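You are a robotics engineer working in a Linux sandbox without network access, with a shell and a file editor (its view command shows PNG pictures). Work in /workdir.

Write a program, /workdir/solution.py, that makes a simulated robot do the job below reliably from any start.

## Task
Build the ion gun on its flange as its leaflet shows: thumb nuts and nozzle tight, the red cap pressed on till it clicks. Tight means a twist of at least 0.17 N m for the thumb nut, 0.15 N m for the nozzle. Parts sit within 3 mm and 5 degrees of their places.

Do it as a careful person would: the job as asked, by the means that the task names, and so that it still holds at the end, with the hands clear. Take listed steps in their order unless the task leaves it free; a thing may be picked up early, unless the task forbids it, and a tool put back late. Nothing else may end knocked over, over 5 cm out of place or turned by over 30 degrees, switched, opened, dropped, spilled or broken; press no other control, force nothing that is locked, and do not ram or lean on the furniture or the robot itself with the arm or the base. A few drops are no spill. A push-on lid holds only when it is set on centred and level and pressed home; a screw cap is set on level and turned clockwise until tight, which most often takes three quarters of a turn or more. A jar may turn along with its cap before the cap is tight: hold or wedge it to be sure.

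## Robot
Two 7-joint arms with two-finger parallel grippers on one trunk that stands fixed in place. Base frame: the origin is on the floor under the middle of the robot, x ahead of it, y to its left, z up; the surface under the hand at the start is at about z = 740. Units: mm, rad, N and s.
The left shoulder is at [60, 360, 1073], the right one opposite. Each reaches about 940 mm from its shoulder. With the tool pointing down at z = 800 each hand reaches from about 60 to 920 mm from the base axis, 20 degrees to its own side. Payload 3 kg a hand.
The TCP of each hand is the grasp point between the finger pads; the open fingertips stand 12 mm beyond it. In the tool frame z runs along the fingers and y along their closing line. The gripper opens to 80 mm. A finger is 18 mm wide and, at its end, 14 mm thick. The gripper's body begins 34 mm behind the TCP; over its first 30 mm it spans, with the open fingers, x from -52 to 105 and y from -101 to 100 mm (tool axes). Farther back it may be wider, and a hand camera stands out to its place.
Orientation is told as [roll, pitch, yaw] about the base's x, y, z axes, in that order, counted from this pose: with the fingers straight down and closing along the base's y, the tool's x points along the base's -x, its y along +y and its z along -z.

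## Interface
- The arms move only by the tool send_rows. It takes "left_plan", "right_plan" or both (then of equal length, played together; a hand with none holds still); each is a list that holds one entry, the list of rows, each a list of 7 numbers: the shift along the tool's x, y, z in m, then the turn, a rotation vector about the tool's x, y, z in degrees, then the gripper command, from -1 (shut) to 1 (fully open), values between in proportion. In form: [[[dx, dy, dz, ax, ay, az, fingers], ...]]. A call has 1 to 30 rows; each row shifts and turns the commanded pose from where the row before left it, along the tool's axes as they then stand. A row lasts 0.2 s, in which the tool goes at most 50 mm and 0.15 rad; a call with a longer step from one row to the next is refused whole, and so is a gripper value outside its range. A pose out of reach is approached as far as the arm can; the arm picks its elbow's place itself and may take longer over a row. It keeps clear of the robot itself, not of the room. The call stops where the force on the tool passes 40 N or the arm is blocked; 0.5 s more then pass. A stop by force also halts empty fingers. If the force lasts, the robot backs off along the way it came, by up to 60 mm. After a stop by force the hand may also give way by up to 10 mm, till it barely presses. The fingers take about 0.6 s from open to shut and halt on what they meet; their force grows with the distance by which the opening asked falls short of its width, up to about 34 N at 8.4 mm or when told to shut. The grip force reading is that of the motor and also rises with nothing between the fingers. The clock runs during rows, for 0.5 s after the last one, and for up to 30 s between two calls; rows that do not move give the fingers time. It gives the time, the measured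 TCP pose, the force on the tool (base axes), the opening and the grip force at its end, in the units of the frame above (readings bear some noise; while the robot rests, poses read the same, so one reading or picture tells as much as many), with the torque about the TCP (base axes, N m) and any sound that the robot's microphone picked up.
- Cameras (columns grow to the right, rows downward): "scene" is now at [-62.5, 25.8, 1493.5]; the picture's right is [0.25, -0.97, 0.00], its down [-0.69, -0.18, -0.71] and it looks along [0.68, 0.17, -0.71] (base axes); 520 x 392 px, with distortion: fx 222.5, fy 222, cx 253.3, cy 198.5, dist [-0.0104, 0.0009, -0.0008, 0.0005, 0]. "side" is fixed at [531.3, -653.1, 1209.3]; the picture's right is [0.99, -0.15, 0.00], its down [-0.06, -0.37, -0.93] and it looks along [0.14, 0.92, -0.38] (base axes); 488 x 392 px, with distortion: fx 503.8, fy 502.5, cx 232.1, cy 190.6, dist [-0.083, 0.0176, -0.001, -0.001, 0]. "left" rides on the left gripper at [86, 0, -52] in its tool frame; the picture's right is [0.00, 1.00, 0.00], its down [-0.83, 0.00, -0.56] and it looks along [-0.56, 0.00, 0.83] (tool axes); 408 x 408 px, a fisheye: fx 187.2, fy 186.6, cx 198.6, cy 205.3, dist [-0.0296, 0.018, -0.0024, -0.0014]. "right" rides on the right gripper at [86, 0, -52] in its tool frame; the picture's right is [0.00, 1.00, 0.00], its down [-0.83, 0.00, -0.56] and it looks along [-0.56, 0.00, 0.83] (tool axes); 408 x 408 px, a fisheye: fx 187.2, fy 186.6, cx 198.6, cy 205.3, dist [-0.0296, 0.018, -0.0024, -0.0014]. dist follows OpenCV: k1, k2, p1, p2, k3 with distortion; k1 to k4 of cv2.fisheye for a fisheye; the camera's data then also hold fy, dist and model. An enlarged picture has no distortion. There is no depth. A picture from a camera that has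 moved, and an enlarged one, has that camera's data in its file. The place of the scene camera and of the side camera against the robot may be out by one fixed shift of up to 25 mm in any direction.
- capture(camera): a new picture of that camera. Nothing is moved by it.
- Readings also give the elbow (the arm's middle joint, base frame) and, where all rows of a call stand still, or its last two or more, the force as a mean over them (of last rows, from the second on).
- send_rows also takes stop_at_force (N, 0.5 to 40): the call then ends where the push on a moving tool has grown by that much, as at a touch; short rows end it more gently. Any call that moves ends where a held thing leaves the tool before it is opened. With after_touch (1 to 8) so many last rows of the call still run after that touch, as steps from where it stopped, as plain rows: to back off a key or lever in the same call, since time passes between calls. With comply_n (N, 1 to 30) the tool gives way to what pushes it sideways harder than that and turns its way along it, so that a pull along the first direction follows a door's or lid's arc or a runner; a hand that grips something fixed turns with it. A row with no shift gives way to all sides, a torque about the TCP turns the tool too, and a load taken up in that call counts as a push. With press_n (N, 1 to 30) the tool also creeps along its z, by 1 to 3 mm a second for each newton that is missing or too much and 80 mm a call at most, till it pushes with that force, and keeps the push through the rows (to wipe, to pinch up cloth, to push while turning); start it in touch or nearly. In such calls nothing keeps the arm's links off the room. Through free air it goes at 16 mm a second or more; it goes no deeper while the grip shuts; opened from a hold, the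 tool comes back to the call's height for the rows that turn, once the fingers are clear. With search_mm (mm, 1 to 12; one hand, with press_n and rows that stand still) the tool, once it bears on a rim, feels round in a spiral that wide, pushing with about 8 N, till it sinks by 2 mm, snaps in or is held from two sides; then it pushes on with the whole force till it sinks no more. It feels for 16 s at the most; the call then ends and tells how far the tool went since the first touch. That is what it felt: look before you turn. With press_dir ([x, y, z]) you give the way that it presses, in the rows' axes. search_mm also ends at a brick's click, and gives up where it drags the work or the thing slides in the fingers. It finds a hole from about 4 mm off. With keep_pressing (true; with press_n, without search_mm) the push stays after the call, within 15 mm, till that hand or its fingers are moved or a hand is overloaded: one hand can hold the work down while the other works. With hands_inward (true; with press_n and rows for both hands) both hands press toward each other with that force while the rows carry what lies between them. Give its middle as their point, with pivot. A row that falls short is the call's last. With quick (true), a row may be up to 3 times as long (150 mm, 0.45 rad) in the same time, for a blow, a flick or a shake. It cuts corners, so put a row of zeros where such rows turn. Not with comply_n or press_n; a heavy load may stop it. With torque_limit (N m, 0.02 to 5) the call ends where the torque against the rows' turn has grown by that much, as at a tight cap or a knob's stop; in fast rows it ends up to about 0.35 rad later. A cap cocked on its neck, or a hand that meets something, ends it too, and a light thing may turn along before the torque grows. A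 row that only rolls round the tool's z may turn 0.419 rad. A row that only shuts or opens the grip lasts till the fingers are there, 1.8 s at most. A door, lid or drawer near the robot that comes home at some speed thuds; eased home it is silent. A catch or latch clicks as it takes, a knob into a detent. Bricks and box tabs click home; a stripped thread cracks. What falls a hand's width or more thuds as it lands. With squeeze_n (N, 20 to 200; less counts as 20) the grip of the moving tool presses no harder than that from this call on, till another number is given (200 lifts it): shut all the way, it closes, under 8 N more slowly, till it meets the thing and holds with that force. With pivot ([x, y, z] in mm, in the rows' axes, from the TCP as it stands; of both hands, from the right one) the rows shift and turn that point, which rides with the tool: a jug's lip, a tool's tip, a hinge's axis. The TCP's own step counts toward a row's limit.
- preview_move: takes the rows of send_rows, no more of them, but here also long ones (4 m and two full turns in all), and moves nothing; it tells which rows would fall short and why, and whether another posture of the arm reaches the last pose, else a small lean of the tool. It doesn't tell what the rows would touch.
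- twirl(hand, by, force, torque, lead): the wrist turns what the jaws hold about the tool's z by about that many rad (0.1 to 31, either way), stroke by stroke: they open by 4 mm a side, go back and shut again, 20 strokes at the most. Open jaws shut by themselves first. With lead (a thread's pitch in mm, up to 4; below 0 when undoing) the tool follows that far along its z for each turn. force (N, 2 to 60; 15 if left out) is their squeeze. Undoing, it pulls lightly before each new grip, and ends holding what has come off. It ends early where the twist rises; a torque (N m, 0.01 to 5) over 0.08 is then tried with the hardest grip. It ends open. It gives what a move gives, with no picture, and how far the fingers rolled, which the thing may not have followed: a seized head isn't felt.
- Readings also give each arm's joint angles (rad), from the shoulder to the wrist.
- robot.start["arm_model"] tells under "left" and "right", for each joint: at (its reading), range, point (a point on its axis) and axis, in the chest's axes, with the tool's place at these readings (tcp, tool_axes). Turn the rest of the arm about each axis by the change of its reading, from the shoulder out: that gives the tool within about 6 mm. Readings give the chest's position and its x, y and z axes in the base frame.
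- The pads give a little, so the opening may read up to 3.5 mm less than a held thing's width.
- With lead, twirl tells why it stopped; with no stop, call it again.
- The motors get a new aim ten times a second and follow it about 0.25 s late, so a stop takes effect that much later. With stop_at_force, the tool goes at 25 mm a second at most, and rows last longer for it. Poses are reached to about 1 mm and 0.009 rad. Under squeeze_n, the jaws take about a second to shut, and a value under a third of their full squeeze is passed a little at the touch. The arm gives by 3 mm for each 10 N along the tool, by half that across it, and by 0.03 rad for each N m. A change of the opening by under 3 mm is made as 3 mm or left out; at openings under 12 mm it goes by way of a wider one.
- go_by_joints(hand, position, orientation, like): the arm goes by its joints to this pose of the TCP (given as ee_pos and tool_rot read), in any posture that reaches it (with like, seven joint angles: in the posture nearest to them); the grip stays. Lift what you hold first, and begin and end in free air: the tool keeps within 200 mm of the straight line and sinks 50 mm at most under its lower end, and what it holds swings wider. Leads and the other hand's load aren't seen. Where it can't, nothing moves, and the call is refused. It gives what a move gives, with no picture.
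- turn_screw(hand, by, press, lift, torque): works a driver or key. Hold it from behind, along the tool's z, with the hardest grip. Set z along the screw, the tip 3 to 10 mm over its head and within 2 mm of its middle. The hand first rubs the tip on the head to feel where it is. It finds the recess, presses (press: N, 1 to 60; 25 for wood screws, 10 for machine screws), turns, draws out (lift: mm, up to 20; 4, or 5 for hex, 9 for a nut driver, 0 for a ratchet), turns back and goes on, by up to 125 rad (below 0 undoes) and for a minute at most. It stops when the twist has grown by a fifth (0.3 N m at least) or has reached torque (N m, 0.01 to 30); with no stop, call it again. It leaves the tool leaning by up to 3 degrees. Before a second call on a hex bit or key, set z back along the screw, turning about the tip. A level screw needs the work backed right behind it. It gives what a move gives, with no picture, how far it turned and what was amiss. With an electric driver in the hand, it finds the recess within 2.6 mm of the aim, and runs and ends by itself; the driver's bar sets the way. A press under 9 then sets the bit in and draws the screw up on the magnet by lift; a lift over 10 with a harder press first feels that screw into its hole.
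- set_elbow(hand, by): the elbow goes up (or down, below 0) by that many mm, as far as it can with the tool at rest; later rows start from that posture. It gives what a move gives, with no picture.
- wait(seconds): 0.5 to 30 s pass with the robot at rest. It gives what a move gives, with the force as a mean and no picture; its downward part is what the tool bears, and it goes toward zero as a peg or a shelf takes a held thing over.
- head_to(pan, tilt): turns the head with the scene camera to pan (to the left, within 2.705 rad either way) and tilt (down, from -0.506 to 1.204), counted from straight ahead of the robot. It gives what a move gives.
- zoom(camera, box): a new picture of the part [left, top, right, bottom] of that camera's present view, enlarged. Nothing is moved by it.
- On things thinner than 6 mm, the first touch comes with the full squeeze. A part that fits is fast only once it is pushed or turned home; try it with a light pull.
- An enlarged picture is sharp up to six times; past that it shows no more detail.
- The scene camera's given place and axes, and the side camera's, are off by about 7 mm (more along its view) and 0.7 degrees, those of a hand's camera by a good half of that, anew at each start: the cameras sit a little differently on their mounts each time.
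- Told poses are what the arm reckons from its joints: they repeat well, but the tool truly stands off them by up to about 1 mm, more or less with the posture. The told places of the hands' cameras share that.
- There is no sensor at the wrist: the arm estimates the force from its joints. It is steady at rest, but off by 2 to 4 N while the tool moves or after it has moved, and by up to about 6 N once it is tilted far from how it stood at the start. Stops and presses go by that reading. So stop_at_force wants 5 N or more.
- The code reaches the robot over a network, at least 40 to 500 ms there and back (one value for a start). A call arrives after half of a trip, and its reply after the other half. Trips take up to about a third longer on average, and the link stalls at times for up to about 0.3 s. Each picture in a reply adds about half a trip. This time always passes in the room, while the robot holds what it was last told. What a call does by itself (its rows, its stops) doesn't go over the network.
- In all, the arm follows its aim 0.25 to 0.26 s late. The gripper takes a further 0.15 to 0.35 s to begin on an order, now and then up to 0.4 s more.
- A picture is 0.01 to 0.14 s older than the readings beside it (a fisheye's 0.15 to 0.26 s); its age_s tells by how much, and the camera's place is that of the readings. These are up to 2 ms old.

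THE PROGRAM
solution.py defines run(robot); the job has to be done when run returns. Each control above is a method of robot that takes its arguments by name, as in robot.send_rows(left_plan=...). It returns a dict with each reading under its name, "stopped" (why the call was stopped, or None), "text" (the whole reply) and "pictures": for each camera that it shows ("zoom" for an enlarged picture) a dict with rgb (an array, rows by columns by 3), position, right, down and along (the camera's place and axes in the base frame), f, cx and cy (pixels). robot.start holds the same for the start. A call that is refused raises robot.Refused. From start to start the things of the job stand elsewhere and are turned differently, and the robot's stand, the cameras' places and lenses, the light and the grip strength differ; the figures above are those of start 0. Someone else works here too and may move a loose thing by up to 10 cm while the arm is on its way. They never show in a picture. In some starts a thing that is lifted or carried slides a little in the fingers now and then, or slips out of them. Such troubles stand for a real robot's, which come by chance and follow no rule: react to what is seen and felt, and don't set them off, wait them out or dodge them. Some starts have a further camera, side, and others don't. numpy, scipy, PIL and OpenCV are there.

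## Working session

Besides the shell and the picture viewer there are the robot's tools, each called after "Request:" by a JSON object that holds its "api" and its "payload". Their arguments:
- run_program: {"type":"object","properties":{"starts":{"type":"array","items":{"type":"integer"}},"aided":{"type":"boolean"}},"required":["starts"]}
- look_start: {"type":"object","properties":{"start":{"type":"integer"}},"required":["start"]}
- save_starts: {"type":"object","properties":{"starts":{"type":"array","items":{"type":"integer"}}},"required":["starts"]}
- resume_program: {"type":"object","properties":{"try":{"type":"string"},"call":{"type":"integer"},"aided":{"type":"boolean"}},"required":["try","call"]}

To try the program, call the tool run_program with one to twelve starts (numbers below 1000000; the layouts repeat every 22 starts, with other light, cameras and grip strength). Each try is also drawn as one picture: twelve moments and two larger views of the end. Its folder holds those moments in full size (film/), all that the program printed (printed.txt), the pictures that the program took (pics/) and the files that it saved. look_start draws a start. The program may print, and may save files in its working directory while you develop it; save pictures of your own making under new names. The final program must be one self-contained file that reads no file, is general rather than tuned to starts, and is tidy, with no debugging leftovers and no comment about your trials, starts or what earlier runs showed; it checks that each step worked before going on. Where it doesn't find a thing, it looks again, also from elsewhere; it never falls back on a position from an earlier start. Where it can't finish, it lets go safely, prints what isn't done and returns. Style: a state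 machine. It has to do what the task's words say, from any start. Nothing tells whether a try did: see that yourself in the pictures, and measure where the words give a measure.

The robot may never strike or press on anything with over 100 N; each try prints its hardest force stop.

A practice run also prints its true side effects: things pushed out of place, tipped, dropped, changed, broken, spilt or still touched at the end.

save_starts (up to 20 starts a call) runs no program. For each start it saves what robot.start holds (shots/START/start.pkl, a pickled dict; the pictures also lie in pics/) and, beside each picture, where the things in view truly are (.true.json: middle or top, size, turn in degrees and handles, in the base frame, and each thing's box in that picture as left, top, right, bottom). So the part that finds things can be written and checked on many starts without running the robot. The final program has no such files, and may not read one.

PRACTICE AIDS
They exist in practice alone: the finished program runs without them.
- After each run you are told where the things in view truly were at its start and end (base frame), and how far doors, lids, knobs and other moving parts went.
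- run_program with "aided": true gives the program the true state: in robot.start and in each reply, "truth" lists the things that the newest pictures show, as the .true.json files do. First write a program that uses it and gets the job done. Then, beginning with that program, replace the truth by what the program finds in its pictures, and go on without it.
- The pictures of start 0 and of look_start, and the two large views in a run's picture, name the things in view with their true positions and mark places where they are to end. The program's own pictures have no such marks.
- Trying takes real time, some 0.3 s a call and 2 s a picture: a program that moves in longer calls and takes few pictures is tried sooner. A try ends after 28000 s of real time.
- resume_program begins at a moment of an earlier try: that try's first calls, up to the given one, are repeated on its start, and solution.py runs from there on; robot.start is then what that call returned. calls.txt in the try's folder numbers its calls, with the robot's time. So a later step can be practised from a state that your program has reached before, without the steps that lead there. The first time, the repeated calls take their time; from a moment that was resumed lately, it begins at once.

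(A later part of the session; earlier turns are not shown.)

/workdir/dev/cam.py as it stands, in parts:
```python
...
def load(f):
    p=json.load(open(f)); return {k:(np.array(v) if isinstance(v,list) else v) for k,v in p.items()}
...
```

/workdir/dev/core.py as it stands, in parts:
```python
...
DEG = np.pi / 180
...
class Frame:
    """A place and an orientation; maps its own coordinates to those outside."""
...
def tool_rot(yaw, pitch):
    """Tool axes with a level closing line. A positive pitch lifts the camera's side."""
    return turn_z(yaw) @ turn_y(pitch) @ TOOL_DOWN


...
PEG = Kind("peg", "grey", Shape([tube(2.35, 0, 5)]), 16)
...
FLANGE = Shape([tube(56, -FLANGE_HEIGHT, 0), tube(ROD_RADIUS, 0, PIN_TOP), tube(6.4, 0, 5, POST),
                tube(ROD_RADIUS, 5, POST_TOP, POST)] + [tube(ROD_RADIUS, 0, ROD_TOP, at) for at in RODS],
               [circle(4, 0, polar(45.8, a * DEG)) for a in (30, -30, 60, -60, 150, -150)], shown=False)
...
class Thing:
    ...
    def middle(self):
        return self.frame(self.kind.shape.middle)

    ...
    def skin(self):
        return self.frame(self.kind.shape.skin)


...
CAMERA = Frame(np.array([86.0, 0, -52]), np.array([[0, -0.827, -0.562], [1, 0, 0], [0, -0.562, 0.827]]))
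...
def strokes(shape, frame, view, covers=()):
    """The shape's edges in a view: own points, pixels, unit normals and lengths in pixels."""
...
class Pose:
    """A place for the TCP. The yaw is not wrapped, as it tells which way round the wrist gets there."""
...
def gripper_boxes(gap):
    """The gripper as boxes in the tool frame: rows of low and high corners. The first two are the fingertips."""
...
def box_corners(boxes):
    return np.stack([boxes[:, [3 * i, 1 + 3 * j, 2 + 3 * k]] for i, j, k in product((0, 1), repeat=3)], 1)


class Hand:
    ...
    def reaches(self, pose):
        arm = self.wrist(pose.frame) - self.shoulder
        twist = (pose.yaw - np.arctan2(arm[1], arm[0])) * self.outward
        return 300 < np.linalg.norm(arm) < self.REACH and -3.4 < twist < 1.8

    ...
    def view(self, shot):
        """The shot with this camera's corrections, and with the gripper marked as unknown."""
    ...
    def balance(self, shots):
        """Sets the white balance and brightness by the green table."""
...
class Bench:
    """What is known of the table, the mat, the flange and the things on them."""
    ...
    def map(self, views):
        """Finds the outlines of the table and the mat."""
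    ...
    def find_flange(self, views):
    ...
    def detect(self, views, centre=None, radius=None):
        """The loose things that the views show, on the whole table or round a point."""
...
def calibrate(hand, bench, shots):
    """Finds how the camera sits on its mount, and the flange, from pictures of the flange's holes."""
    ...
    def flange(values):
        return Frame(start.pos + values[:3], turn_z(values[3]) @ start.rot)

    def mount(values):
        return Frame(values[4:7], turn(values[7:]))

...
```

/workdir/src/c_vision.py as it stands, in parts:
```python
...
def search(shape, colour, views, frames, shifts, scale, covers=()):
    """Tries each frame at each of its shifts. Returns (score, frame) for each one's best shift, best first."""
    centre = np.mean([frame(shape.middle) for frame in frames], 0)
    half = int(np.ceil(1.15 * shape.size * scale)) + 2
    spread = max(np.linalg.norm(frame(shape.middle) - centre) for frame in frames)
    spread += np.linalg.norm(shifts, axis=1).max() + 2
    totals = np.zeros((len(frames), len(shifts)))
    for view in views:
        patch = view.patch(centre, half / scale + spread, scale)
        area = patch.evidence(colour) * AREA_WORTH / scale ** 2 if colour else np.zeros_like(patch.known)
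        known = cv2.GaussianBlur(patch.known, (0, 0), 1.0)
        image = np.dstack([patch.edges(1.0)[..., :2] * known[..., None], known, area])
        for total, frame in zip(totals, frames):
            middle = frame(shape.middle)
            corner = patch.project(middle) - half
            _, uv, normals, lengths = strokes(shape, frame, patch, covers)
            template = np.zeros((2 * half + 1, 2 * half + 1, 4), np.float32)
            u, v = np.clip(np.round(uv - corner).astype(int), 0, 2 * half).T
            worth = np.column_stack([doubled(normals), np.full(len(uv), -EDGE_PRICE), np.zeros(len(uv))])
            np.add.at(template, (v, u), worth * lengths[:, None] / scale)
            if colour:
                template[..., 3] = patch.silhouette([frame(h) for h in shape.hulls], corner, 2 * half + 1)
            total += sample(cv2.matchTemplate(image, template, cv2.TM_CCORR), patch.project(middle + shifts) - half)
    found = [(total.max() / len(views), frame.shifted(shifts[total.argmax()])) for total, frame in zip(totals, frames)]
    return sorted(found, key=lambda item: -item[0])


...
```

```bash
cd /workdir && cat src/e_bench.py dev/hk_survey.py dev/build.sh
```

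```text
# --------------------------------------------------------------------------- the bench

def depth_inside(polygon, points):
    """How far inside a convex, counter-clockwise polygon the points are; negative outside."""
    inward = unit(np.roll(polygon, -1, 0) - polygon)[:, ::-1] * (-1, 1)
    return (np.asarray(points)[..., :2] @ inward.T - (polygon * inward).sum(1)).min(-1)


def mosaic(views, images, points):
    """The mean of the images at each point, over the views that show it."""
    total, count = np.zeros(points.shape[:-1]), np.zeros(points.shape[:-1])
    for view, image in zip(views, images):
        uv = view.project(points)
        known = sample(view.known, uv)
        total, count = total + known * sample(image.astype(np.float32), uv), count + known
    return (total / np.maximum(count, 0.5)).astype(np.float32)


def patch_outline(mask, points):
    """The points round the mask's largest patch."""
    mask = cv2.morphologyEx(mask.astype(np.uint8), cv2.MORPH_OPEN, np.ones((5, 5), np.uint8))
    contours, _ = cv2.findContours(mask, cv2.RETR_EXTERNAL, cv2.CHAIN_APPROX_NONE)
    if not contours:
        raise Trouble("the table and its mat were not seen")
    columns, rows = max(contours, key=cv2.contourArea)[:, 0].T
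    return points[rows, columns, :2].astype(np.float32)


def orientations(kind):
    """A coarse set of the ways that a part can lie."""
    if kind in (PEG, HOLDER):
        return [np.eye(3)]
    if kind.plate:
        leans = [np.zeros(3)] + [polar(tilt * DEG, a * DEG) for tilt in (16, 30) for a in range(0, 360, 60)]
        return [turn(lean) @ turn_z(spin * DEG) for lean in leans for spin in range(0, 120, 10)]
    rots = []
    for tilt in np.arange(0, 91 if kind.either_way else 181, 22.5) * DEG:
        count = max(1, round(16 * np.sin(tilt)))
        rots += [turn_z(2 * np.pi * k / count) @ turn_y(tilt) for k in range(count)]
    return rots


class Bench:
    """What is known of the table, the mat, the flange and the things on them."""
    AREA = (440, 1000), (-640, 800)

    def __init__(self):
        self.flange = Frame(np.array([0, 0, 740 + MAT_HEIGHT + FLANGE_HEIGHT]))
        self.table = self.mat = None
        self.loose, self.built = [], []

    @property
    def mat_z(self):
        return self.flange.pos[2] - FLANGE_HEIGHT

    @property
    def table_z(self):
        return self.mat_z - MAT_HEIGHT

    def floor(self, points, margin=0.0):
        """The height of the table or the mat under the points."""
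        return np.where(depth_inside(self.mat, points) > -margin, self.mat_z, self.table_z)

    def plane(self, z, step=2.0):
        return grid(*(np.arange(*span, step) for span in self.AREA), [z])[:, :, 0]

    def map(self, views):
        """Finds the outlines of the table and the mat."""
        table, mat = zip(*(view.ground() for view in views))
        points = self.plane(self.table_z)
        covered = mosaic(views, [(t < 0.13) | (m < 0.2) for t, m in zip(table, mat)], points) > 0.5
        self.table = cv2.approxPolyDP(cv2.convexHull(patch_outline(covered, points)), 2, True)[:, 0].astype(float)
        points = self.plane(self.mat_z)
        blue = mosaic(views, [m < 0.2 for m in mat], points) > 0.7
        self.mat = cv2.convexHull(cv2.boxPoints(cv2.minAreaRect(patch_outline(blue, points))))[:, 0].astype(float)

    def find_flange(self, views):
        points = self.plane(self.flange.pos[2])
        grey = mosaic(views, [view.evidence("grey") for view in views], points) * (depth_inside(self.mat, points) > 0)
        place = points.reshape(-1, 3)[cv2.GaussianBlur(grey, (0, 0), 16).argmax()]
        frames = [Frame(place, turn_z(yaw * DEG)) for yaw in range(-180, 180, 3)]
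        shifts = grid(np.arange(-14, 15), np.arange(-14, 15), (-6, 0, 6)).reshape(-1, 3)
        near = sorted((view for view in views if view.shows(place)), key=lambda view: -view.scale(place))[:3]
        score, found = search(FLANGE, None, near, frames, shifts, 0.7)[0] if near else (0, None)
        if score < 10:
            raise Trouble("the flange was not seen")
        self.flange = Frame(np.r_[found.pos[:2], place[2]], found.rot)

    def covers(self):
        return [(FLANGE, self.flange)] + [(thing.kind.shape, thing.frame) for thing in self.built]

    def masked(self, view):
        """The view without the gun and without what lies beyond the table's edges."""
        rim = np.vstack([np.linspace(a, b, 40) for a, b in zip(self.table, np.roll(self.table, -1, 0))])
        rim = np.column_stack([rim, np.full(len(rim), self.table_z)])
        rows, columns = np.indices(view.known.shape)
        rays = np.dstack([(columns - view.centre[0]) / view.f, (rows - view.centre[1]) / view.f, np.ones(rows.shape)])
        rays = rays @ view.frame.rot.T
        hits = view.frame.pos + rays * (view.frame.pos[2] - self.table_z) / np.maximum(-rays[..., 2:], 1e-3)
        hulls = [frame(hull) for shape, frame in self.covers() + [(CRADLE, self.flange)] for hull in shape.hulls]
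        known = view.known * (1 - view.silhouette(hulls))
        masked = View(view.rgb, view.frame, view.f, view.centre, known)
        masked.on_table = (depth_inside(self.table, hits) > 1).astype(np.float32)
        return masked

    def seeds(self, kind, views, evidence, points):
        """The places where the views agree that there is enough of this kind's colour."""
        shape = kind.shape
        width = 40 if kind.plate else min(2 * shape.radius, max(shape.height, 1.4 * shape.radius))
        points = points.copy()
        best = np.zeros(points.shape[:2], np.float32)
        heights = np.zeros(points.shape[:2])
        for lift in (shape.height / 2, min(shape.radius, 12.0)):
            points[..., 2] = self.floor(points) + lift
            step = points[1, 0, 0] - points[0, 0, 0]
            mass = cv2.GaussianBlur(mosaic(views, evidence, points), (0, 0), 0.25 * width / step)
            heights, best = np.where(mass > best, points[..., 2], heights), np.maximum(best, mass)
        points[..., 2] = heights
        window = np.ones((int(0.7 * width / step) * 2 + 1,) * 2, np.uint8)
        peaks = (best >= cv2.dilate(best, window)) & (best > 0.3) & (depth_inside(self.table, points) > 0)
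        return points[peaks][np.argsort(-best[peaks])]

    def fit(self, kind, seed, views):
        """The pose near the seed in which this kind explains the views best, or None."""
        shape = kind.shape
        views = [view for view in views if view.shows(seed + np.array([[0, 0, 0], [6, 0, 0], [-6, 0, 0]])).mean() > 0.6]
        views = sorted(views, key=lambda view: -view.scale(seed))[:3]
        if not views:
            return None
        frames = []
        for rot in orientations(kind):
            middle = rot @ shape.middle
            frames.append(Frame(np.r_[seed[:2] - middle[:2], self.table_z - (shape.corners @ rot[2]).min()], rot))
        offsets = np.arange(-1, 1.01, 0.1) * np.clip(0.6 * shape.size, 4, 12)
        edge = depth_inside(self.mat, seed)
        levels = [0.0] if edge < -shape.size - 5 else [MAT_HEIGHT] if edge > shape.size else [0, 4, 8, MAT_HEIGHT]
        coarse = search(shape, kind.colour, views, frames, grid(offsets, offsets, levels).reshape(-1, 3),
                        np.clip(16 / shape.size, 0.7, 1.6))
        scale = min(3.5, max(1.5, min(view.scale(seed) for view in views)))
        patches = [view.patch(seed, shape.size + 16, scale) for view in views]
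        things = [self.polish(kind, frame, patches) for _, frame in coarse[:5]]
        return max(things, key=lambda thing: thing.score)

    def polish(self, kind, frame, views):
        """Refines a pose. One that rests flat or on its side is preferred to one that leans."""
        shape = kind.shape
        spin_leeway = np.array([0.3, 0.3, 0.3])

        def free(values, _=None):
            return nudged(frame, shape.middle, values[:3], values[3:])
        frame = free(refine(shape, views, free, np.r_[3, 3, 3, spin_leeway], (2.5, 1.8, 1.2, 0.8, 0.6)))
        score, match = judge(shape, kind.colour, views, frame)
        skin = frame(shape.corners)
        gap = (skin[:, 2] - self.floor(skin, -1.5)).min()
        score -= 4 * max(0, abs(gap) - 1.5)
        if kind.either_way and frame.axis[2] < 0:
            frame = Frame(frame((0, 0, shape.height)), frame.rot @ turn_y(np.pi))
        return Thing(kind, frame, score, match)

    def detect(self, views, centre=None, radius=None):
        """The loose things that the views show, on the whole table or round a point."""
        views = [self.masked(view) for view in views]
        if centre is None:
            points = self.plane(0.0)
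        else:
            offsets = np.arange(-radius, radius + 1, 1.5)
            points = grid(centre[0] + offsets, centre[1] + offsets, [0.0])[:, :, 0]
        evidence = {colour: [np.maximum(view.evidence(colour), 0) * view.on_table for view in views] for colour in TINTS}
        trials = []
        for kind in KINDS:
            for seed in self.seeds(kind, views, evidence[kind.colour], points):
                if any(thing.kind.plate and thing.match > 0.6 and overlap(thing, seed[None]) for thing in trials):
                    continue
                thing = self.fit(kind, seed, views)
                if thing and thing.score > 0:
                    trials.append(thing)
        things = []
        for thing in sorted(trials, key=lambda thing: -thing.score):
            core = thing.middle + 0.6 * (thing.skin - thing.middle)
            if not any(overlap(other, core) for other in things):
                things.append(thing)
        self.trials = trials
        return things


def overlap(thing, points):
    """Whether any of the points lies inside the thing."""
    local = thing.frame.local(points)
    r0, r1, z0, z1, x, y = thing.kind.shape.tubes.T[..., None]
    inside = np.hypot(local[:, 0] - x, local[:, 1] - y) < np.maximum(r0, r1)
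    return bool((inside & (local[:, 2] > z0 - 1) & (local[:, 2] < z1 + 1)).any())


def calibrate(hand, bench, shots):
    """Finds how the camera sits on its mount, and the flange, from pictures of the flange's holes."""
    hand.mount = Frame(np.zeros(3))
    views = [hand.view(shot) for shot in shots]
    start = bench.flange

    def flange(values):
        return Frame(start.pos + values[:3], turn_z(values[3]) @ start.rot)

    def mount(values):
        return Frame(values[4:7], turn(values[7:]))

    def place(values, view):
        return view.frame @ mount(values).inverse() @ view.frame.inverse() @ flange(values)

    offsets = np.arange(-14, 14.1, 0.7)
    frames = [Frame(start.pos, turn_z(yaw * DEG) @ start.rot) for yaw in (-3, 0, 3)]
    sightings = []
    for view in views:
        _, rough = search(FLANGE, None, [view], frames, grid(offsets, offsets, [0.0]).reshape(-1, 3), 1.0)[0]

        def free(values, _=None):
            return nudged(rough, np.zeros(3), values[:3], values[3:])
        seen = free(refine(FLANGE, [view], free, [5, 5, 5, 0.01, 0.01, 0.05], (2.5, 2, 1.2, 0.8)))
        if judge(FLANGE, None, [view], seen)[1] > 0.5:
            sightings.append((view, view.project(seen(FLANGE.points[::8]))))
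    if len(sightings) < 4:
        raise Trouble(f"the {hand.side} camera did not see the flange well")
    leeway = np.array([20, 20, 10, 0.2, 6, 6, 6, 0.02, 0.02, 0.02])

    def misses(values):
        return np.concatenate([(view.project(place(values, view)(FLANGE.points[::8])) - uv).ravel()
                               for view, uv in sightings] + [values / leeway])
    first = least_squares(misses, np.zeros(10), x_scale=leeway, loss="soft_l1").x
    views = [view for view, _ in sightings]
    values = first + refine(FLANGE, views, lambda v, view: place(first + v, view), leeway, (1.2, 0.8, 0.6))
    if np.median([judge(FLANGE, None, [view], place(values, view))[1] for view in views]) < 0.5:
        raise Trouble(f"the {hand.side} camera's pictures of the flange do not agree")
    hand.mount, hand.flange = mount(values), flange(values)


import pickle
def vantage(hand,point,dist,yaw,pitch,off=-0.15):
    R=tool_rot(yaw,pitch); d=R@CAMERA.rot@np.array([0,np.sin(off),np.cos(off)])
    return Pose(point-dist*d-R@CAMERA.pos,yaw,pitch)
def run(robot):
    np.set_printoptions(precision=2,suppress=True,linewidth=150)
    L,Rr=Hand(robot,'left'),Hand(robot,'right'); b=Bench(); S={'left':[],'right':[]}; C={'left':[],'right':[]}
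    park=lambda h:Pose(np.array([480,480.*h.outward,1050]))
    Rr.move(park(Rr))
    for h,ys in((L,(160,320,480,640)),(Rr,(-480,-320,-160,0))):
        for y in ys:
            h.move(Pose(np.array([630.,y,1020]),0,0.1))
            S[h.side]+=[h.shoot(np.array([625,y,750.]),125),h.shoot(np.array([790,y,750.]),165)]
        h.balance(S[h.side]); h.move(park(h))
    views=[h.view(s) for h in(L,Rr) for s in S[h.side]]
    b.map(views); b.find_flange(views); print(b.flange.pos,b.flange.heading)
    for h in(L,Rr):
        for yaw,pitch,dist,off in((45,-10,300,-.3),(0,10,215,-.1),(0,-25,330,-.4),(-60,0,230,.15),(-90,-20,260,-.6),(-150,5,215,-.4),(-150,20,320,0),(0,0,230,.15)):
            p=vantage(h,b.flange.pos,dist,yaw*DEG*h.outward,pitch*DEG,off); p=p.at_height(max(p.pos[2],885))
            if h.reaches(p) and h.can_move(p):
                h.move(p); C[h.side].append(h.shoot(b.flange.pos,75)); print(h.side[0],yaw,end=' ')
        h.move(park(h))
        calibrate(h,b,C[h.side]); print(h.mount.pos,Rotation.from_matrix(h.mount.rot).as_rotvec(degrees=True),h.flange.pos,h.flange.heading/DEG)
    pickle.dump(dict(S=S,C=C,start=robot.start),open('survey.pkl','wb'))
#!/bin/bash
# build.sh [extra files]: core into dev/core.py, core + extras into solution.py
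cd /workdir; cat src/*.py > dev/core.py; cat dev/core.py "$@" > solution.py; python3 -m py_compile solution.py
```

```bash
cd /workdir && cat dev/t_map.py; python3 -c "
import json,glob
for f in glob.glob('shots/1/pics/*.true.json')[:1]:
    d=json.load(open(f)); print(f, type(d)); 
    for t in (d if isinstance(d,list) else d.get('things',d))[:20]: print(t)
"
```

```text
from core import *
import pickle,time,sys
np.set_printoptions(precision=2,suppress=True,linewidth=150)
class Rb: pass
for s in (7,10):
    r=Rb(); r.start=pickle.load(open(f'../shots/{s}/start.pkl','rb'))
    L=pickle.load(open(f'../runs/008_start{s}/log.pkl','rb'))
    views=[]
    for h,sl in((Hand(r,'left'),L[:8]),(Hand(r,'right'),L[8:])):
        sh=[(l['pic'],80) for l in sl]; h.balance(sh); print(h.gains); views+=[h.view(x) for x in sh]
    b=Bench(); t=time.time(); b.map(views); print(b.table,b.mat); b.find_flange(views); print(b.flange.pos,b.flange.heading/DEG,time.time()-t)
r.start=pickle.load(open(f'../shots/0/start.pkl','rb')); h=Hand(r,'left'); b.flange=Frame(np.array([698,228,770.]),turn_z(.04))
calibrate(h,b,[(l['pic'],80) for l in pickle.load(open('../runs/006_start0/log.pkl','rb'))[:7]])
print(h.mount.pos,Rotation.from_matrix(h.mount.rot).as_rotvec(degrees=True),h.flange.pos,h.flange.heading/DEG)
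shots/1/pics/000_side.true.json <class 'dict'>
{'name': 'ring magnet', 'centre': [619.0, 267.0, 757.0], 'size': [29.0, 29.0, 10.0], 'yaw': 90.0, 'tilt': 0, 'foot_top_z': [752.0, 762.0], 'box': [169, 212, 183, 220]}
{'name': 'cathode', 'centre': [594.0, 95.0, 757.0], 'size': [18.0, 18.0, 10.0], 'yaw': 128.0, 'tilt': 0, 'foot_top_z': [752.0, 762.0], 'box': [195, 235, 205, 243]}
{'name': 'long spacer', 'centre': [564.0, 19.0, 752.0], 'size': [13.0, 13.0, 24.0], 'yaw': -157.0, 'tilt': 0, 'foot_top_z': [740.0, 764.0], 'box': [200, 250, 208, 265]}
{'name': 'long spacer', 'centre': [668.0, 271.0, 764.0], 'size': [13.0, 13.0, 24.0], 'yaw': 94.0, 'tilt': 0, 'foot_top_z': [752.0, 776.0], 'box': [192, 203, 199, 214]}
{'name': 'long spacer', 'centre': [808.0, -60.0, 764.0], 'size': [13.0, 13.0, 24.0], 'yaw': -23.0, 'tilt': 0, 'foot_top_z': [752.0, 776.0], 'box': [337, 233, 346, 248]}
{'name': 'anode plate', 'centre': [526.0, 364.0, 755.0], 'size': [85.0, 79.0, 14.0], 'yaw': 52.0, 'tilt': 16, 'foot_top_z': [733.0, 778.0], 'box': [108, 203, 144, 221]}
{'name': 'medium spacer', 'centre': [549.0, 186.0, 748.0], 'size': [13.0, 13.0, 16.0], 'yaw': -123.0, 'tilt': 0, 'foot_top_z': [740.0, 756.0], 'box': [157, 229, 164, 239]}
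{'name': 'medium spacer', 'centre': [621.0, 36.0, 760.0], 'size': [13.0, 13.0, 16.0], 'yaw': 127.0, 'tilt': 0, 'foot_top_z': [752.0, 768.0], 'box': [224, 240, 231, 250]}
{'name': 'medium spacer', 'centre': [869.0, -41.0, 748.0], 'size': [13.0, 13.0, 16.0], 'yaw': 91.0, 'tilt': 0, 'foot_top_z': [740.0, 756.0], 'box': [353, 235, 361, 244]}
{'name': 'extractor plate', 'centre': [750.0, 370.0, 758.0], 'size': [85.0, 79.0, 12.0], 'yaw': -84.0, 'tilt': 0, 'foot_top_z': [752.0, 764.0], 'box': [187, 194, 222, 206]}
{'name': 'short spacer', 'centre': [677.0, -146.0, 758.0], 'size': [13.0, 13.0, 13.0], 'yaw': -66.0, 'tilt': 0, 'foot_top_z': [752.0, 765.0], 'box': [311, 268, 320, 280]}
{'name': 'short spacer', 'centre': [609.0, -168.0, 758.0], 'size': [13.0, 13.0, 13.0], 'yaw': 73.0, 'tilt': 0, 'foot_top_z': [752.0, 765.0], 'box': [284, 283, 293, 294]}
{'name': 'short spacer', 'centre': [759.0, -271.0, 746.0], 'size': [13.0, 13.0, 13.0], 'yaw': 90.0, 'tilt': 0, 'foot_top_z': [740.0, 753.0], 'box': [408, 293, 419, 306]}
{'name': 'front plate', 'centre': [757.0, 250.0, 758.0], 'size': [85.0, 79.0, 12.0], 'yaw': -84.0, 'tilt': 0, 'foot_top_z': [752.0, 764.0], 'box': [211, 206, 248, 215]}
{'name': 'aperture insert', 'centre': [668.0, 447.0, 747.0], 'size': [17.0, 17.0, 15.0], 'yaw': -118.0, 'tilt': 0, 'foot_top_z': [740.0, 755.0], 'box': [163, 195, 170, 200]}
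{'name': 'thumb nut', 'centre': [788.0, -229.0, 750.0], 'size': [24.0, 24.0, 20.0], 'yaw': -102.0, 'tilt': 0, 'foot_top_z': [740.0, 760.0], 'box': [397, 273, 415, 291]}
```

View /workdir/start0/pics/000_side.png

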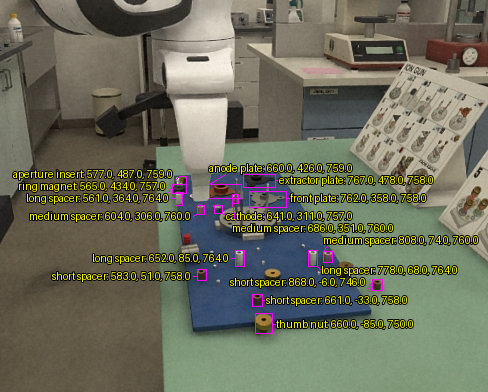

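```bash
cd /workdir && cat > dev/lib.py <<'EOF'
from core import *
import core, pickle,time,sys,json,glob,os
np.set_printoptions(precision=2,suppress=True,linewidth=170)
class Rb: pass
def truth(s):
    best=[]
    for f in glob.glob(f'/workdir/shots/{s}/pics/*.true.json'):
        d=json.load(open(f)); d=d if isinstance(d,list) else d.get('things',d)
        for t in d:
            if not any(t['name']==b['name'] and np.linalg.norm(np.array(t['centre'])-b['centre'])<2 for b in best): best.append(t)
    return best
def load(s,run='009'):
    D=pickle.load(open(f'/workdir/runs/{run}_start{s}/survey.pkl','rb'))
    r=Rb(); r.start=D['start']; H={k:Hand(r,k) for k in('left','right')}; b=Bench()
    cf=f'/tmp/cal_{run}_{s}.pkl'
    for k,h in H.items(): h.balance(D['S'][k])
    if os.path.exists(cf):
        c=pickle.load(open(cf,'rb'))
        for k,h in H.items(): h.mount=Frame(*c[k])
        b.flange=Frame(*c['flange'])
    else:
        views=[h.view(x) for k,h in H.items() for x in D['S'][k]]
        b.map(views); b.find_flange(views)
        for k,h in H.items(): calibrate(h,b,D['C'][k])
        b.flange=H['left'].flange
        pickle.dump(dict({k:(h.mount.pos,h.mount.rot) for k,h in H.items()},flange=(b.flange.pos,b.flange.rot)),open(cf,'wb'))
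    views=[h.view(x) for k,h in H.items() for x in D['S'][k]]
    b.map(views)
    return D,H,b,views
def draw(view,things,zoom=1,col=(255,0,255),label=True):
    im=np.clip(view.rgb,0,255).astype(np.uint8); im=cv2.resize(im,None,fx=zoom,fy=zoom,interpolation=cv2.INTER_CUBIC)
    for t in things:
        shape,frame,name=(t.kind.shape,t.frame,t.kind.name) if hasattr(t,'kind') else (t[0],t[1],'')
        _,uv,_,_=strokes(shape,frame,view)
        for u,v in ((uv+.5)*zoom-.5).round().astype(int):
            if 0<=u<im.shape[1] and 0<=v<im.shape[0]: im[v,u]=col
        if label and len(uv) and name!='peg':
            u,v=((uv.max(0)+.5)*zoom).astype(int); cv2.putText(im,name[:6],(int(u),int(v)),0,0.4,(255,255,0),1)
    return im
def save(path,ims,cols):
    h=max(i.shape[0] for i in ims); w=max(i.shape[1] for i in ims); rows=-(-len(ims)//cols)
    out=np.zeros((rows*h,cols*w,3),np.uint8)
    for k,i in enumerate(ims): out[k//cols*h:k//cols*h+i.shape[0],k%cols*w:k%cols*w+i.shape[1]]=i
    cv2.imwrite(path,out[...,::-1])
EOF
cat > dev/t_det.py <<'EOF'
from lib import *
for s in map(int,sys.argv[1:]):
    D,H,b,views=load(s); t0=time.process_time(); things=b.detect(views); T=truth(s)
    print('start',s,'time',round(time.process_time()-t0,1),'trials',len(b.trials))
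    for t in things:
        near=min(T,key=lambda x:np.linalg.norm(x['centre']-t.middle)); d=near['centre']-t.middle
        ok=np.linalg.norm(d)<12
        if t.kind is PEG and not ok: continue
        print(f"  {t.kind.name:16s}{t.middle.round(0)} tilt {t.frame.tilt/DEG:4.0f} sc {t.score:5.0f} m {t.match:.2f}", (f"{'ok ' if near['name']==t.kind.name else 'WRONG '+near['name']} {d.round(1)} tilt {near['tilt']}" if ok else ''))
    for x in T:
        if not any(np.linalg.norm(x['centre']-t.middle)<12 for t in things): print('  MISSED',x['name'],x['centre'],x['tilt'])
    save(f'/tmp/det{s}.png',[draw(v,things) for v in views],4)
EOF
dev/build.sh dev/hk_survey.py && cd dev && OMP_NUM_THREADS=1 python3 t_det.py 1
```

```text
Traceback (most recent call last):
  File "/workdir/dev/t_det.py", line 3, in <module>
    D,H,b,views=load(s); t0=time.process_time(); things=b.detect(views); T=truth(s)
                                                        ~~~~~~~~^^^^^^^
  File "/workdir/dev/core.py", line 821, in detect
    thing = self.fit(kind, seed, views)
  File "/workdir/dev/core.py", line 784, in fit
    coarse = search(shape, kind.colour, views, frames, grid(offsets, offsets, levels).reshape(-1, 3),
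  File "/workdir/dev/core.py", line 400, in search
    total += sample(cv2.matchTemplate(image, template, cv2.TM_CCORR), patch.project(middle + shifts) - half)
                    ~~~~~~~~~~~~~~~~~^^^^^^^^^^^^^^^^^^^^^^^^^^^^^^^
cv2.error: OpenCV(4.12.0) /io/opencv/modules/imgproc/src/templmatch.cpp:1168: error: (-215:Assertion failed) (depth == CV_8U || depth == CV_32F) && type == _templ.type() && _img.dims() <= 2 in function 'matchTemplate'
```

```bash
cd /workdir && sed -i 's/image = np.dstack(\[patch.edges(1.0)\[..., :2\] \* known\[..., None\], known, area\])/image = np.dstack([patch.edges(1.0)[..., :2] * known[..., None], known, area]).astype(np.float32)/' src/c_vision.py && dev/build.sh dev/hk_survey.py && cd dev && OMP_NUM_THREADS=1 python3 t_det.py 1
```

```text
start 1 time 67.0 trials 100
  extractor plate [740. 368. 757.] tilt    2 sc   522 m 0.66 ok  [10.2  1.8  0.7] tilt 0
  front plate     [745. 247. 763.] tilt    7 sc   468 m 0.61 
  anode plate     [538. 352. 775.] tilt   26 sc   371 m 0.41 
  ring magnet     [619. 267. 754.] tilt    5 sc   173 m 0.93 ok  [-0.4 -0.1  2.7] tilt 0
  thumb nut       [ 709. -206.  749.] tilt    5 sc   160 m 0.87 
  thumb nut       [ 789. -230.  748.] tilt    1 sc   160 m 0.87 ok  [-0.9  0.8  2.1] tilt 0
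  nozzle          [616. -13. 762.] tilt   91 sc   147 m 0.59 
  thumb nut       [852. -86. 760.] tilt    3 sc   128 m 0.80 
  holder          [591. 263. 754.] tilt   10 sc   119 m 0.99 
  cathode         [595.  95. 757.] tilt   10 sc   114 m 0.96 ok  [-0.8 -0.3  0. ] tilt 0
  long spacer     [808. -60. 763.] tilt    1 sc   106 m 0.90 ok  [ 0.1 -0.1  0.7] tilt 0
  long spacer     [668. 271. 762.] tilt    0 sc   102 m 0.95 ok  [0.1 0.2 2. ] tilt 0
  aperture insert [668. 447. 750.] tilt  173 sc    94 m 0.81 ok  [-0.2  0.1 -2.7] tilt 0
  medium spacer   [621.  35. 759.] tilt    1 sc    86 m 0.95 ok  [-0.3  0.6  0.5] tilt 0
  nozzle          [728. 255. 776.] tilt   66 sc    84 m 0.31 
  red cap         [551. 118. 747.] tilt    1 sc    82 m 0.95 
  long spacer     [558. 299. 754.] tilt   81 sc    82 m 0.77 
  medium spacer   [868. -41. 747.] tilt    2 sc    76 m 0.79 ok  [ 0.6 -0.   1.1] tilt 0
  short spacer    [ 609. -168.  761.] tilt    8 sc    73 m 0.97 ok  [ 0.1  0.  -3.1] tilt 0
  long spacer     [565.  19. 755.] tilt    2 sc    72 m 0.98 ok  [-0.8  0.5 -3.2] tilt 0
  short spacer    [ 759. -271.  746.] tilt    2 sc    69 m 0.90 ok  [0.5 0.4 0.3] tilt 0
  short spacer    [ 677. -146.  758.] tilt    3 sc    68 m 0.90 ok  [-0.4  0.1  0.5] tilt 0
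  aperture insert [869. -86. 753.] tilt  138 sc    61 m 0.54 
  medium spacer   [550. 186. 746.] tilt    0 sc    60 m 0.93 ok  [-0.6  0.1  1.7] tilt 0
  cathode         [553. 326. 759.] tilt    4 sc    52 m 0.54 
  long spacer     [733. 226. 765.] tilt   61 sc    42 m 0.25 
  cathode         [547. 388. 758.] tilt  103 sc    16 m 0.36 
  holder          [772. 251. 751.] tilt    6 sc    10 m 0.08 
  aperture insert [530. 356. 750.] tilt   28 sc     2 m 0.48 WRONG anode plate [-3.6  7.6  4.9] tilt 16
  MISSED front plate [757.0, 250.0, 758.0] 0
```

View /tmp/det1.png

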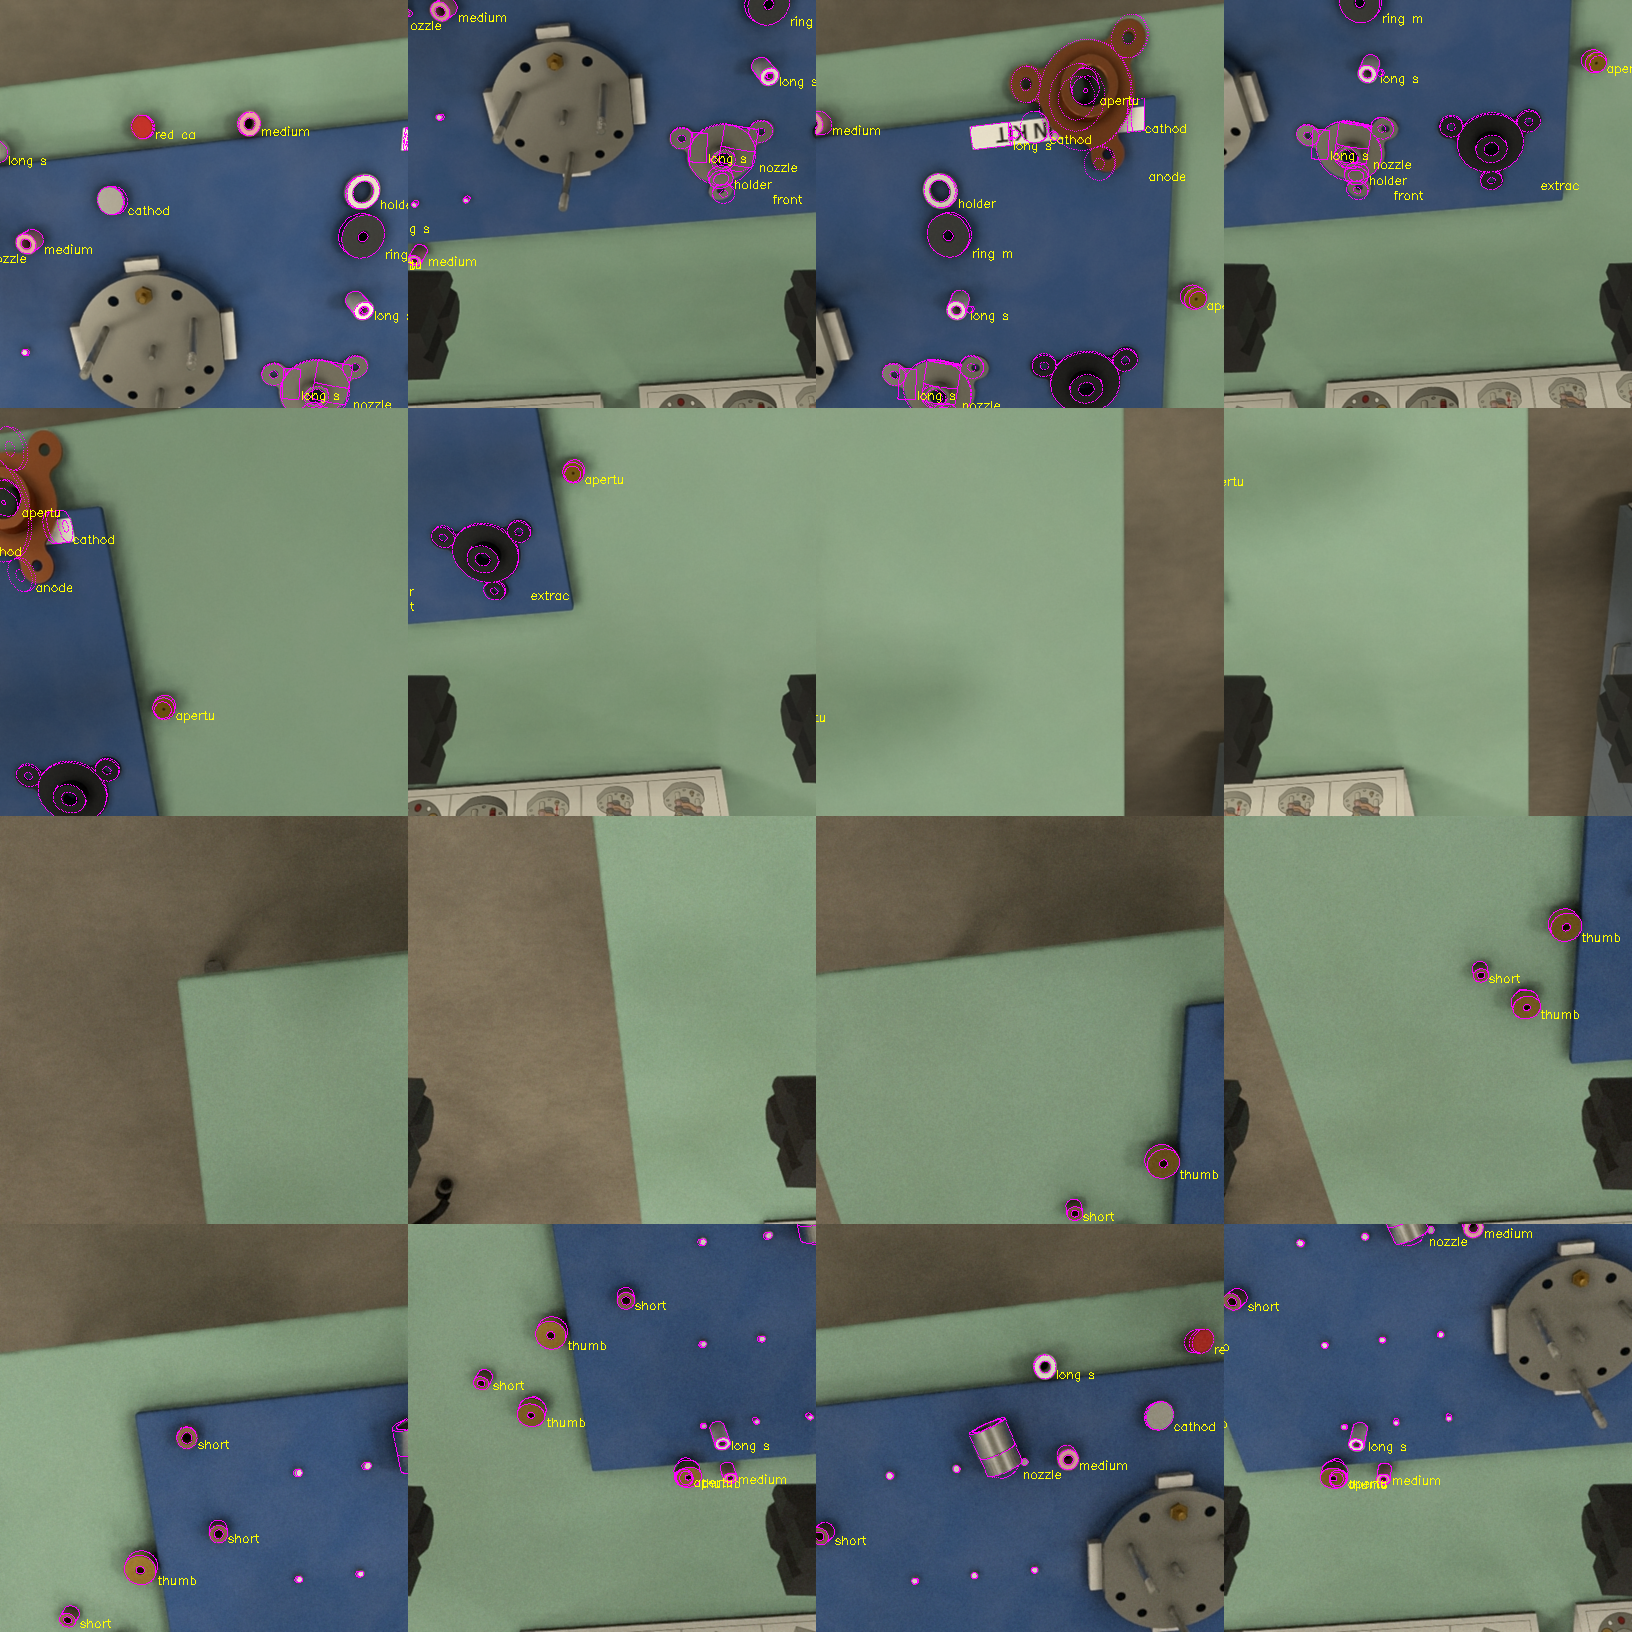

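```bash
cd /workdir && cat > src/f_plan.py <<'EOF'
# --------------------------------------------------------------------------- planning

LOOK_HEIGHT = 120.0     # of the TCP over the flange, where it clears the finished gun


def viewpoints(hand, bench, point, distances):
    """Poses within reach from which the hand's camera sees the point."""
    poses = []
    for yaw, pitch, off, distance in product(np.arange(-180, 106, 15) * DEG * hand.outward, (-0.45, -0.2, 0.05, 0.3),
                                             (-0.55, -0.2, 0.15), distances):
        rot = tool_rot(yaw, pitch)
        ray = rot @ CAMERA.rot @ (0, np.sin(off), np.cos(off))
        pose = Pose(point - distance * ray - rot @ CAMERA.pos, yaw, pitch)
        if ray[2] < -0.6 and pose.pos[2] > bench.flange.pos[2] + LOOK_HEIGHT - 15 and hand.reaches(pose):
            poses.append(pose)
    return poses


def clearance(frame, boxes, points):
    """The distance from the boxes, which ride on the frame, to the nearest point."""
    if not len(points):
        return np.inf
    local = frame.local(points)[:, None]
    beyond = np.maximum(boxes[:, :3] - local, local - boxes[:, 3:])
    return float((np.linalg.norm(np.maximum(beyond, 0), axis=2) + np.minimum(beyond.max(2), 0)).min())
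EOF
dev/build.sh && cat > dev/t_clear.py <<'EOF'
from lib import *
rods=FLANGE.skin[FLANGE.skin[:,2]>20]
for pitch in (0,-6,-9,-12,-15,-18):
  for dx in (-3,0,3):
    out=[]
    for tip in (4,8,13,18):
        R=tool_rot(np.pi,pitch*DEG); low=(box_corners(gripper_boxes(35)[:2]).reshape(-1,3)@R.T)
        pos=np.array([dx,0,tip-low[:,2].min()])-np.r_[(R@[0,0,7])[:2],0]
        out.append(min(clearance(Frame(pos+[0,0,l],R),gripper_boxes(35),rods) for l in range(0,70,4)))
    print(pitch,dx,np.array(out))
EOF
cd dev && python3 t_clear.py
```

```text
0 -3 [-6.  -6.  -6.2 -6. ]
0 0 [-6.  -3.2 -3.2 -3.2]
0 3 [-4.2 -2.  -0.2 -0.2]
-6 -3 [-3.42 -1.64 -1.35 -1.45]
-6 0 [-1.01  0.87  1.22  1.32]
-6 3 [1.9  1.96 3.07 4.23]
-9 -3 [-1.03  0.47  0.74  0.78]
-9 0 [1.69 2.32 3.1  3.75]
-9 3 [-1.27 -0.64  0.15  4.92]
-12 -3 [1.32 2.15 3.13 2.93]
-12 0 [-1.62 -0.79  0.25  3.81]
-12 3 [-4.55 -3.72 -0.98  2.36]
-15 -3 [-2.06 -1.02  0.27  2.54]
-15 0 [-4.95 -3.92 -2.16  2.4 ]
-15 3 [-7.85 -6.21 -2.02 -0.23]
-18 -3 [-5.45 -4.21 -2.67  0.74]
-18 0 [-8.3  -7.07 -3.13  0.02]
-18 3 [-10.44  -7.21  -3.32  -2.83]
```

```bash
cd /workdir && ls src dev && python3 - <<'EOF'
import sys; sys.path.insert(0,'dev')
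from lib import *
for t in truth(0): print(t['name'],t['centre'],t['yaw'],t['tilt'])
EOF
tail -5 runs/009_start1/calls.txt
```

```text
dev:
ba0.py
base.py
base2.py
build.sh
cam.py
core.py
hk_survey.py
lib.py
mont.py
survey0.py
t_clear.py
t_det.py
t_map.py

src:
a_head.py
b_shapes.py
c_vision.py
d_hand.py
e_bench.py
f_plan.py
ring magnet [565.0, 434.0, 757.0] -24.0 0
cathode [641.0, 311.0, 757.0] 114.0 0
long spacer [652.0, 85.0, 764.0] 168.0 0
long spacer [561.0, 364.0, 764.0] 175.0 0
long spacer [778.0, 68.0, 764.0] 18.0 0
anode plate [660.0, 426.0, 759.0] 10.0 0
medium spacer [686.0, 351.0, 760.0] -69.0 0
medium spacer [604.0, 306.0, 760.0] 40.0 0
medium spacer [808.0, 74.0, 760.0] 153.0 0
extractor plate [767.0, 478.0, 758.0] -90.0 0
short spacer [661.0, -33.0, 758.0] 157.0 0
short spacer [583.0, 51.0, 758.0] -89.0 0
short spacer [868.0, -6.0, 746.0] 57.0 0
front plate [762.0, 358.0, 758.0] -90.0 0
aperture insert [577.0, 487.0, 759.0] -175.0 0
thumb nut [660.0, -85.0, 750.0] -66.0 4
65 71.3 s preview_move
66 73.0 s send_rows
67 73.1 s zoom
68 73.4 s preview_move
69 78.2 s send_rows
```

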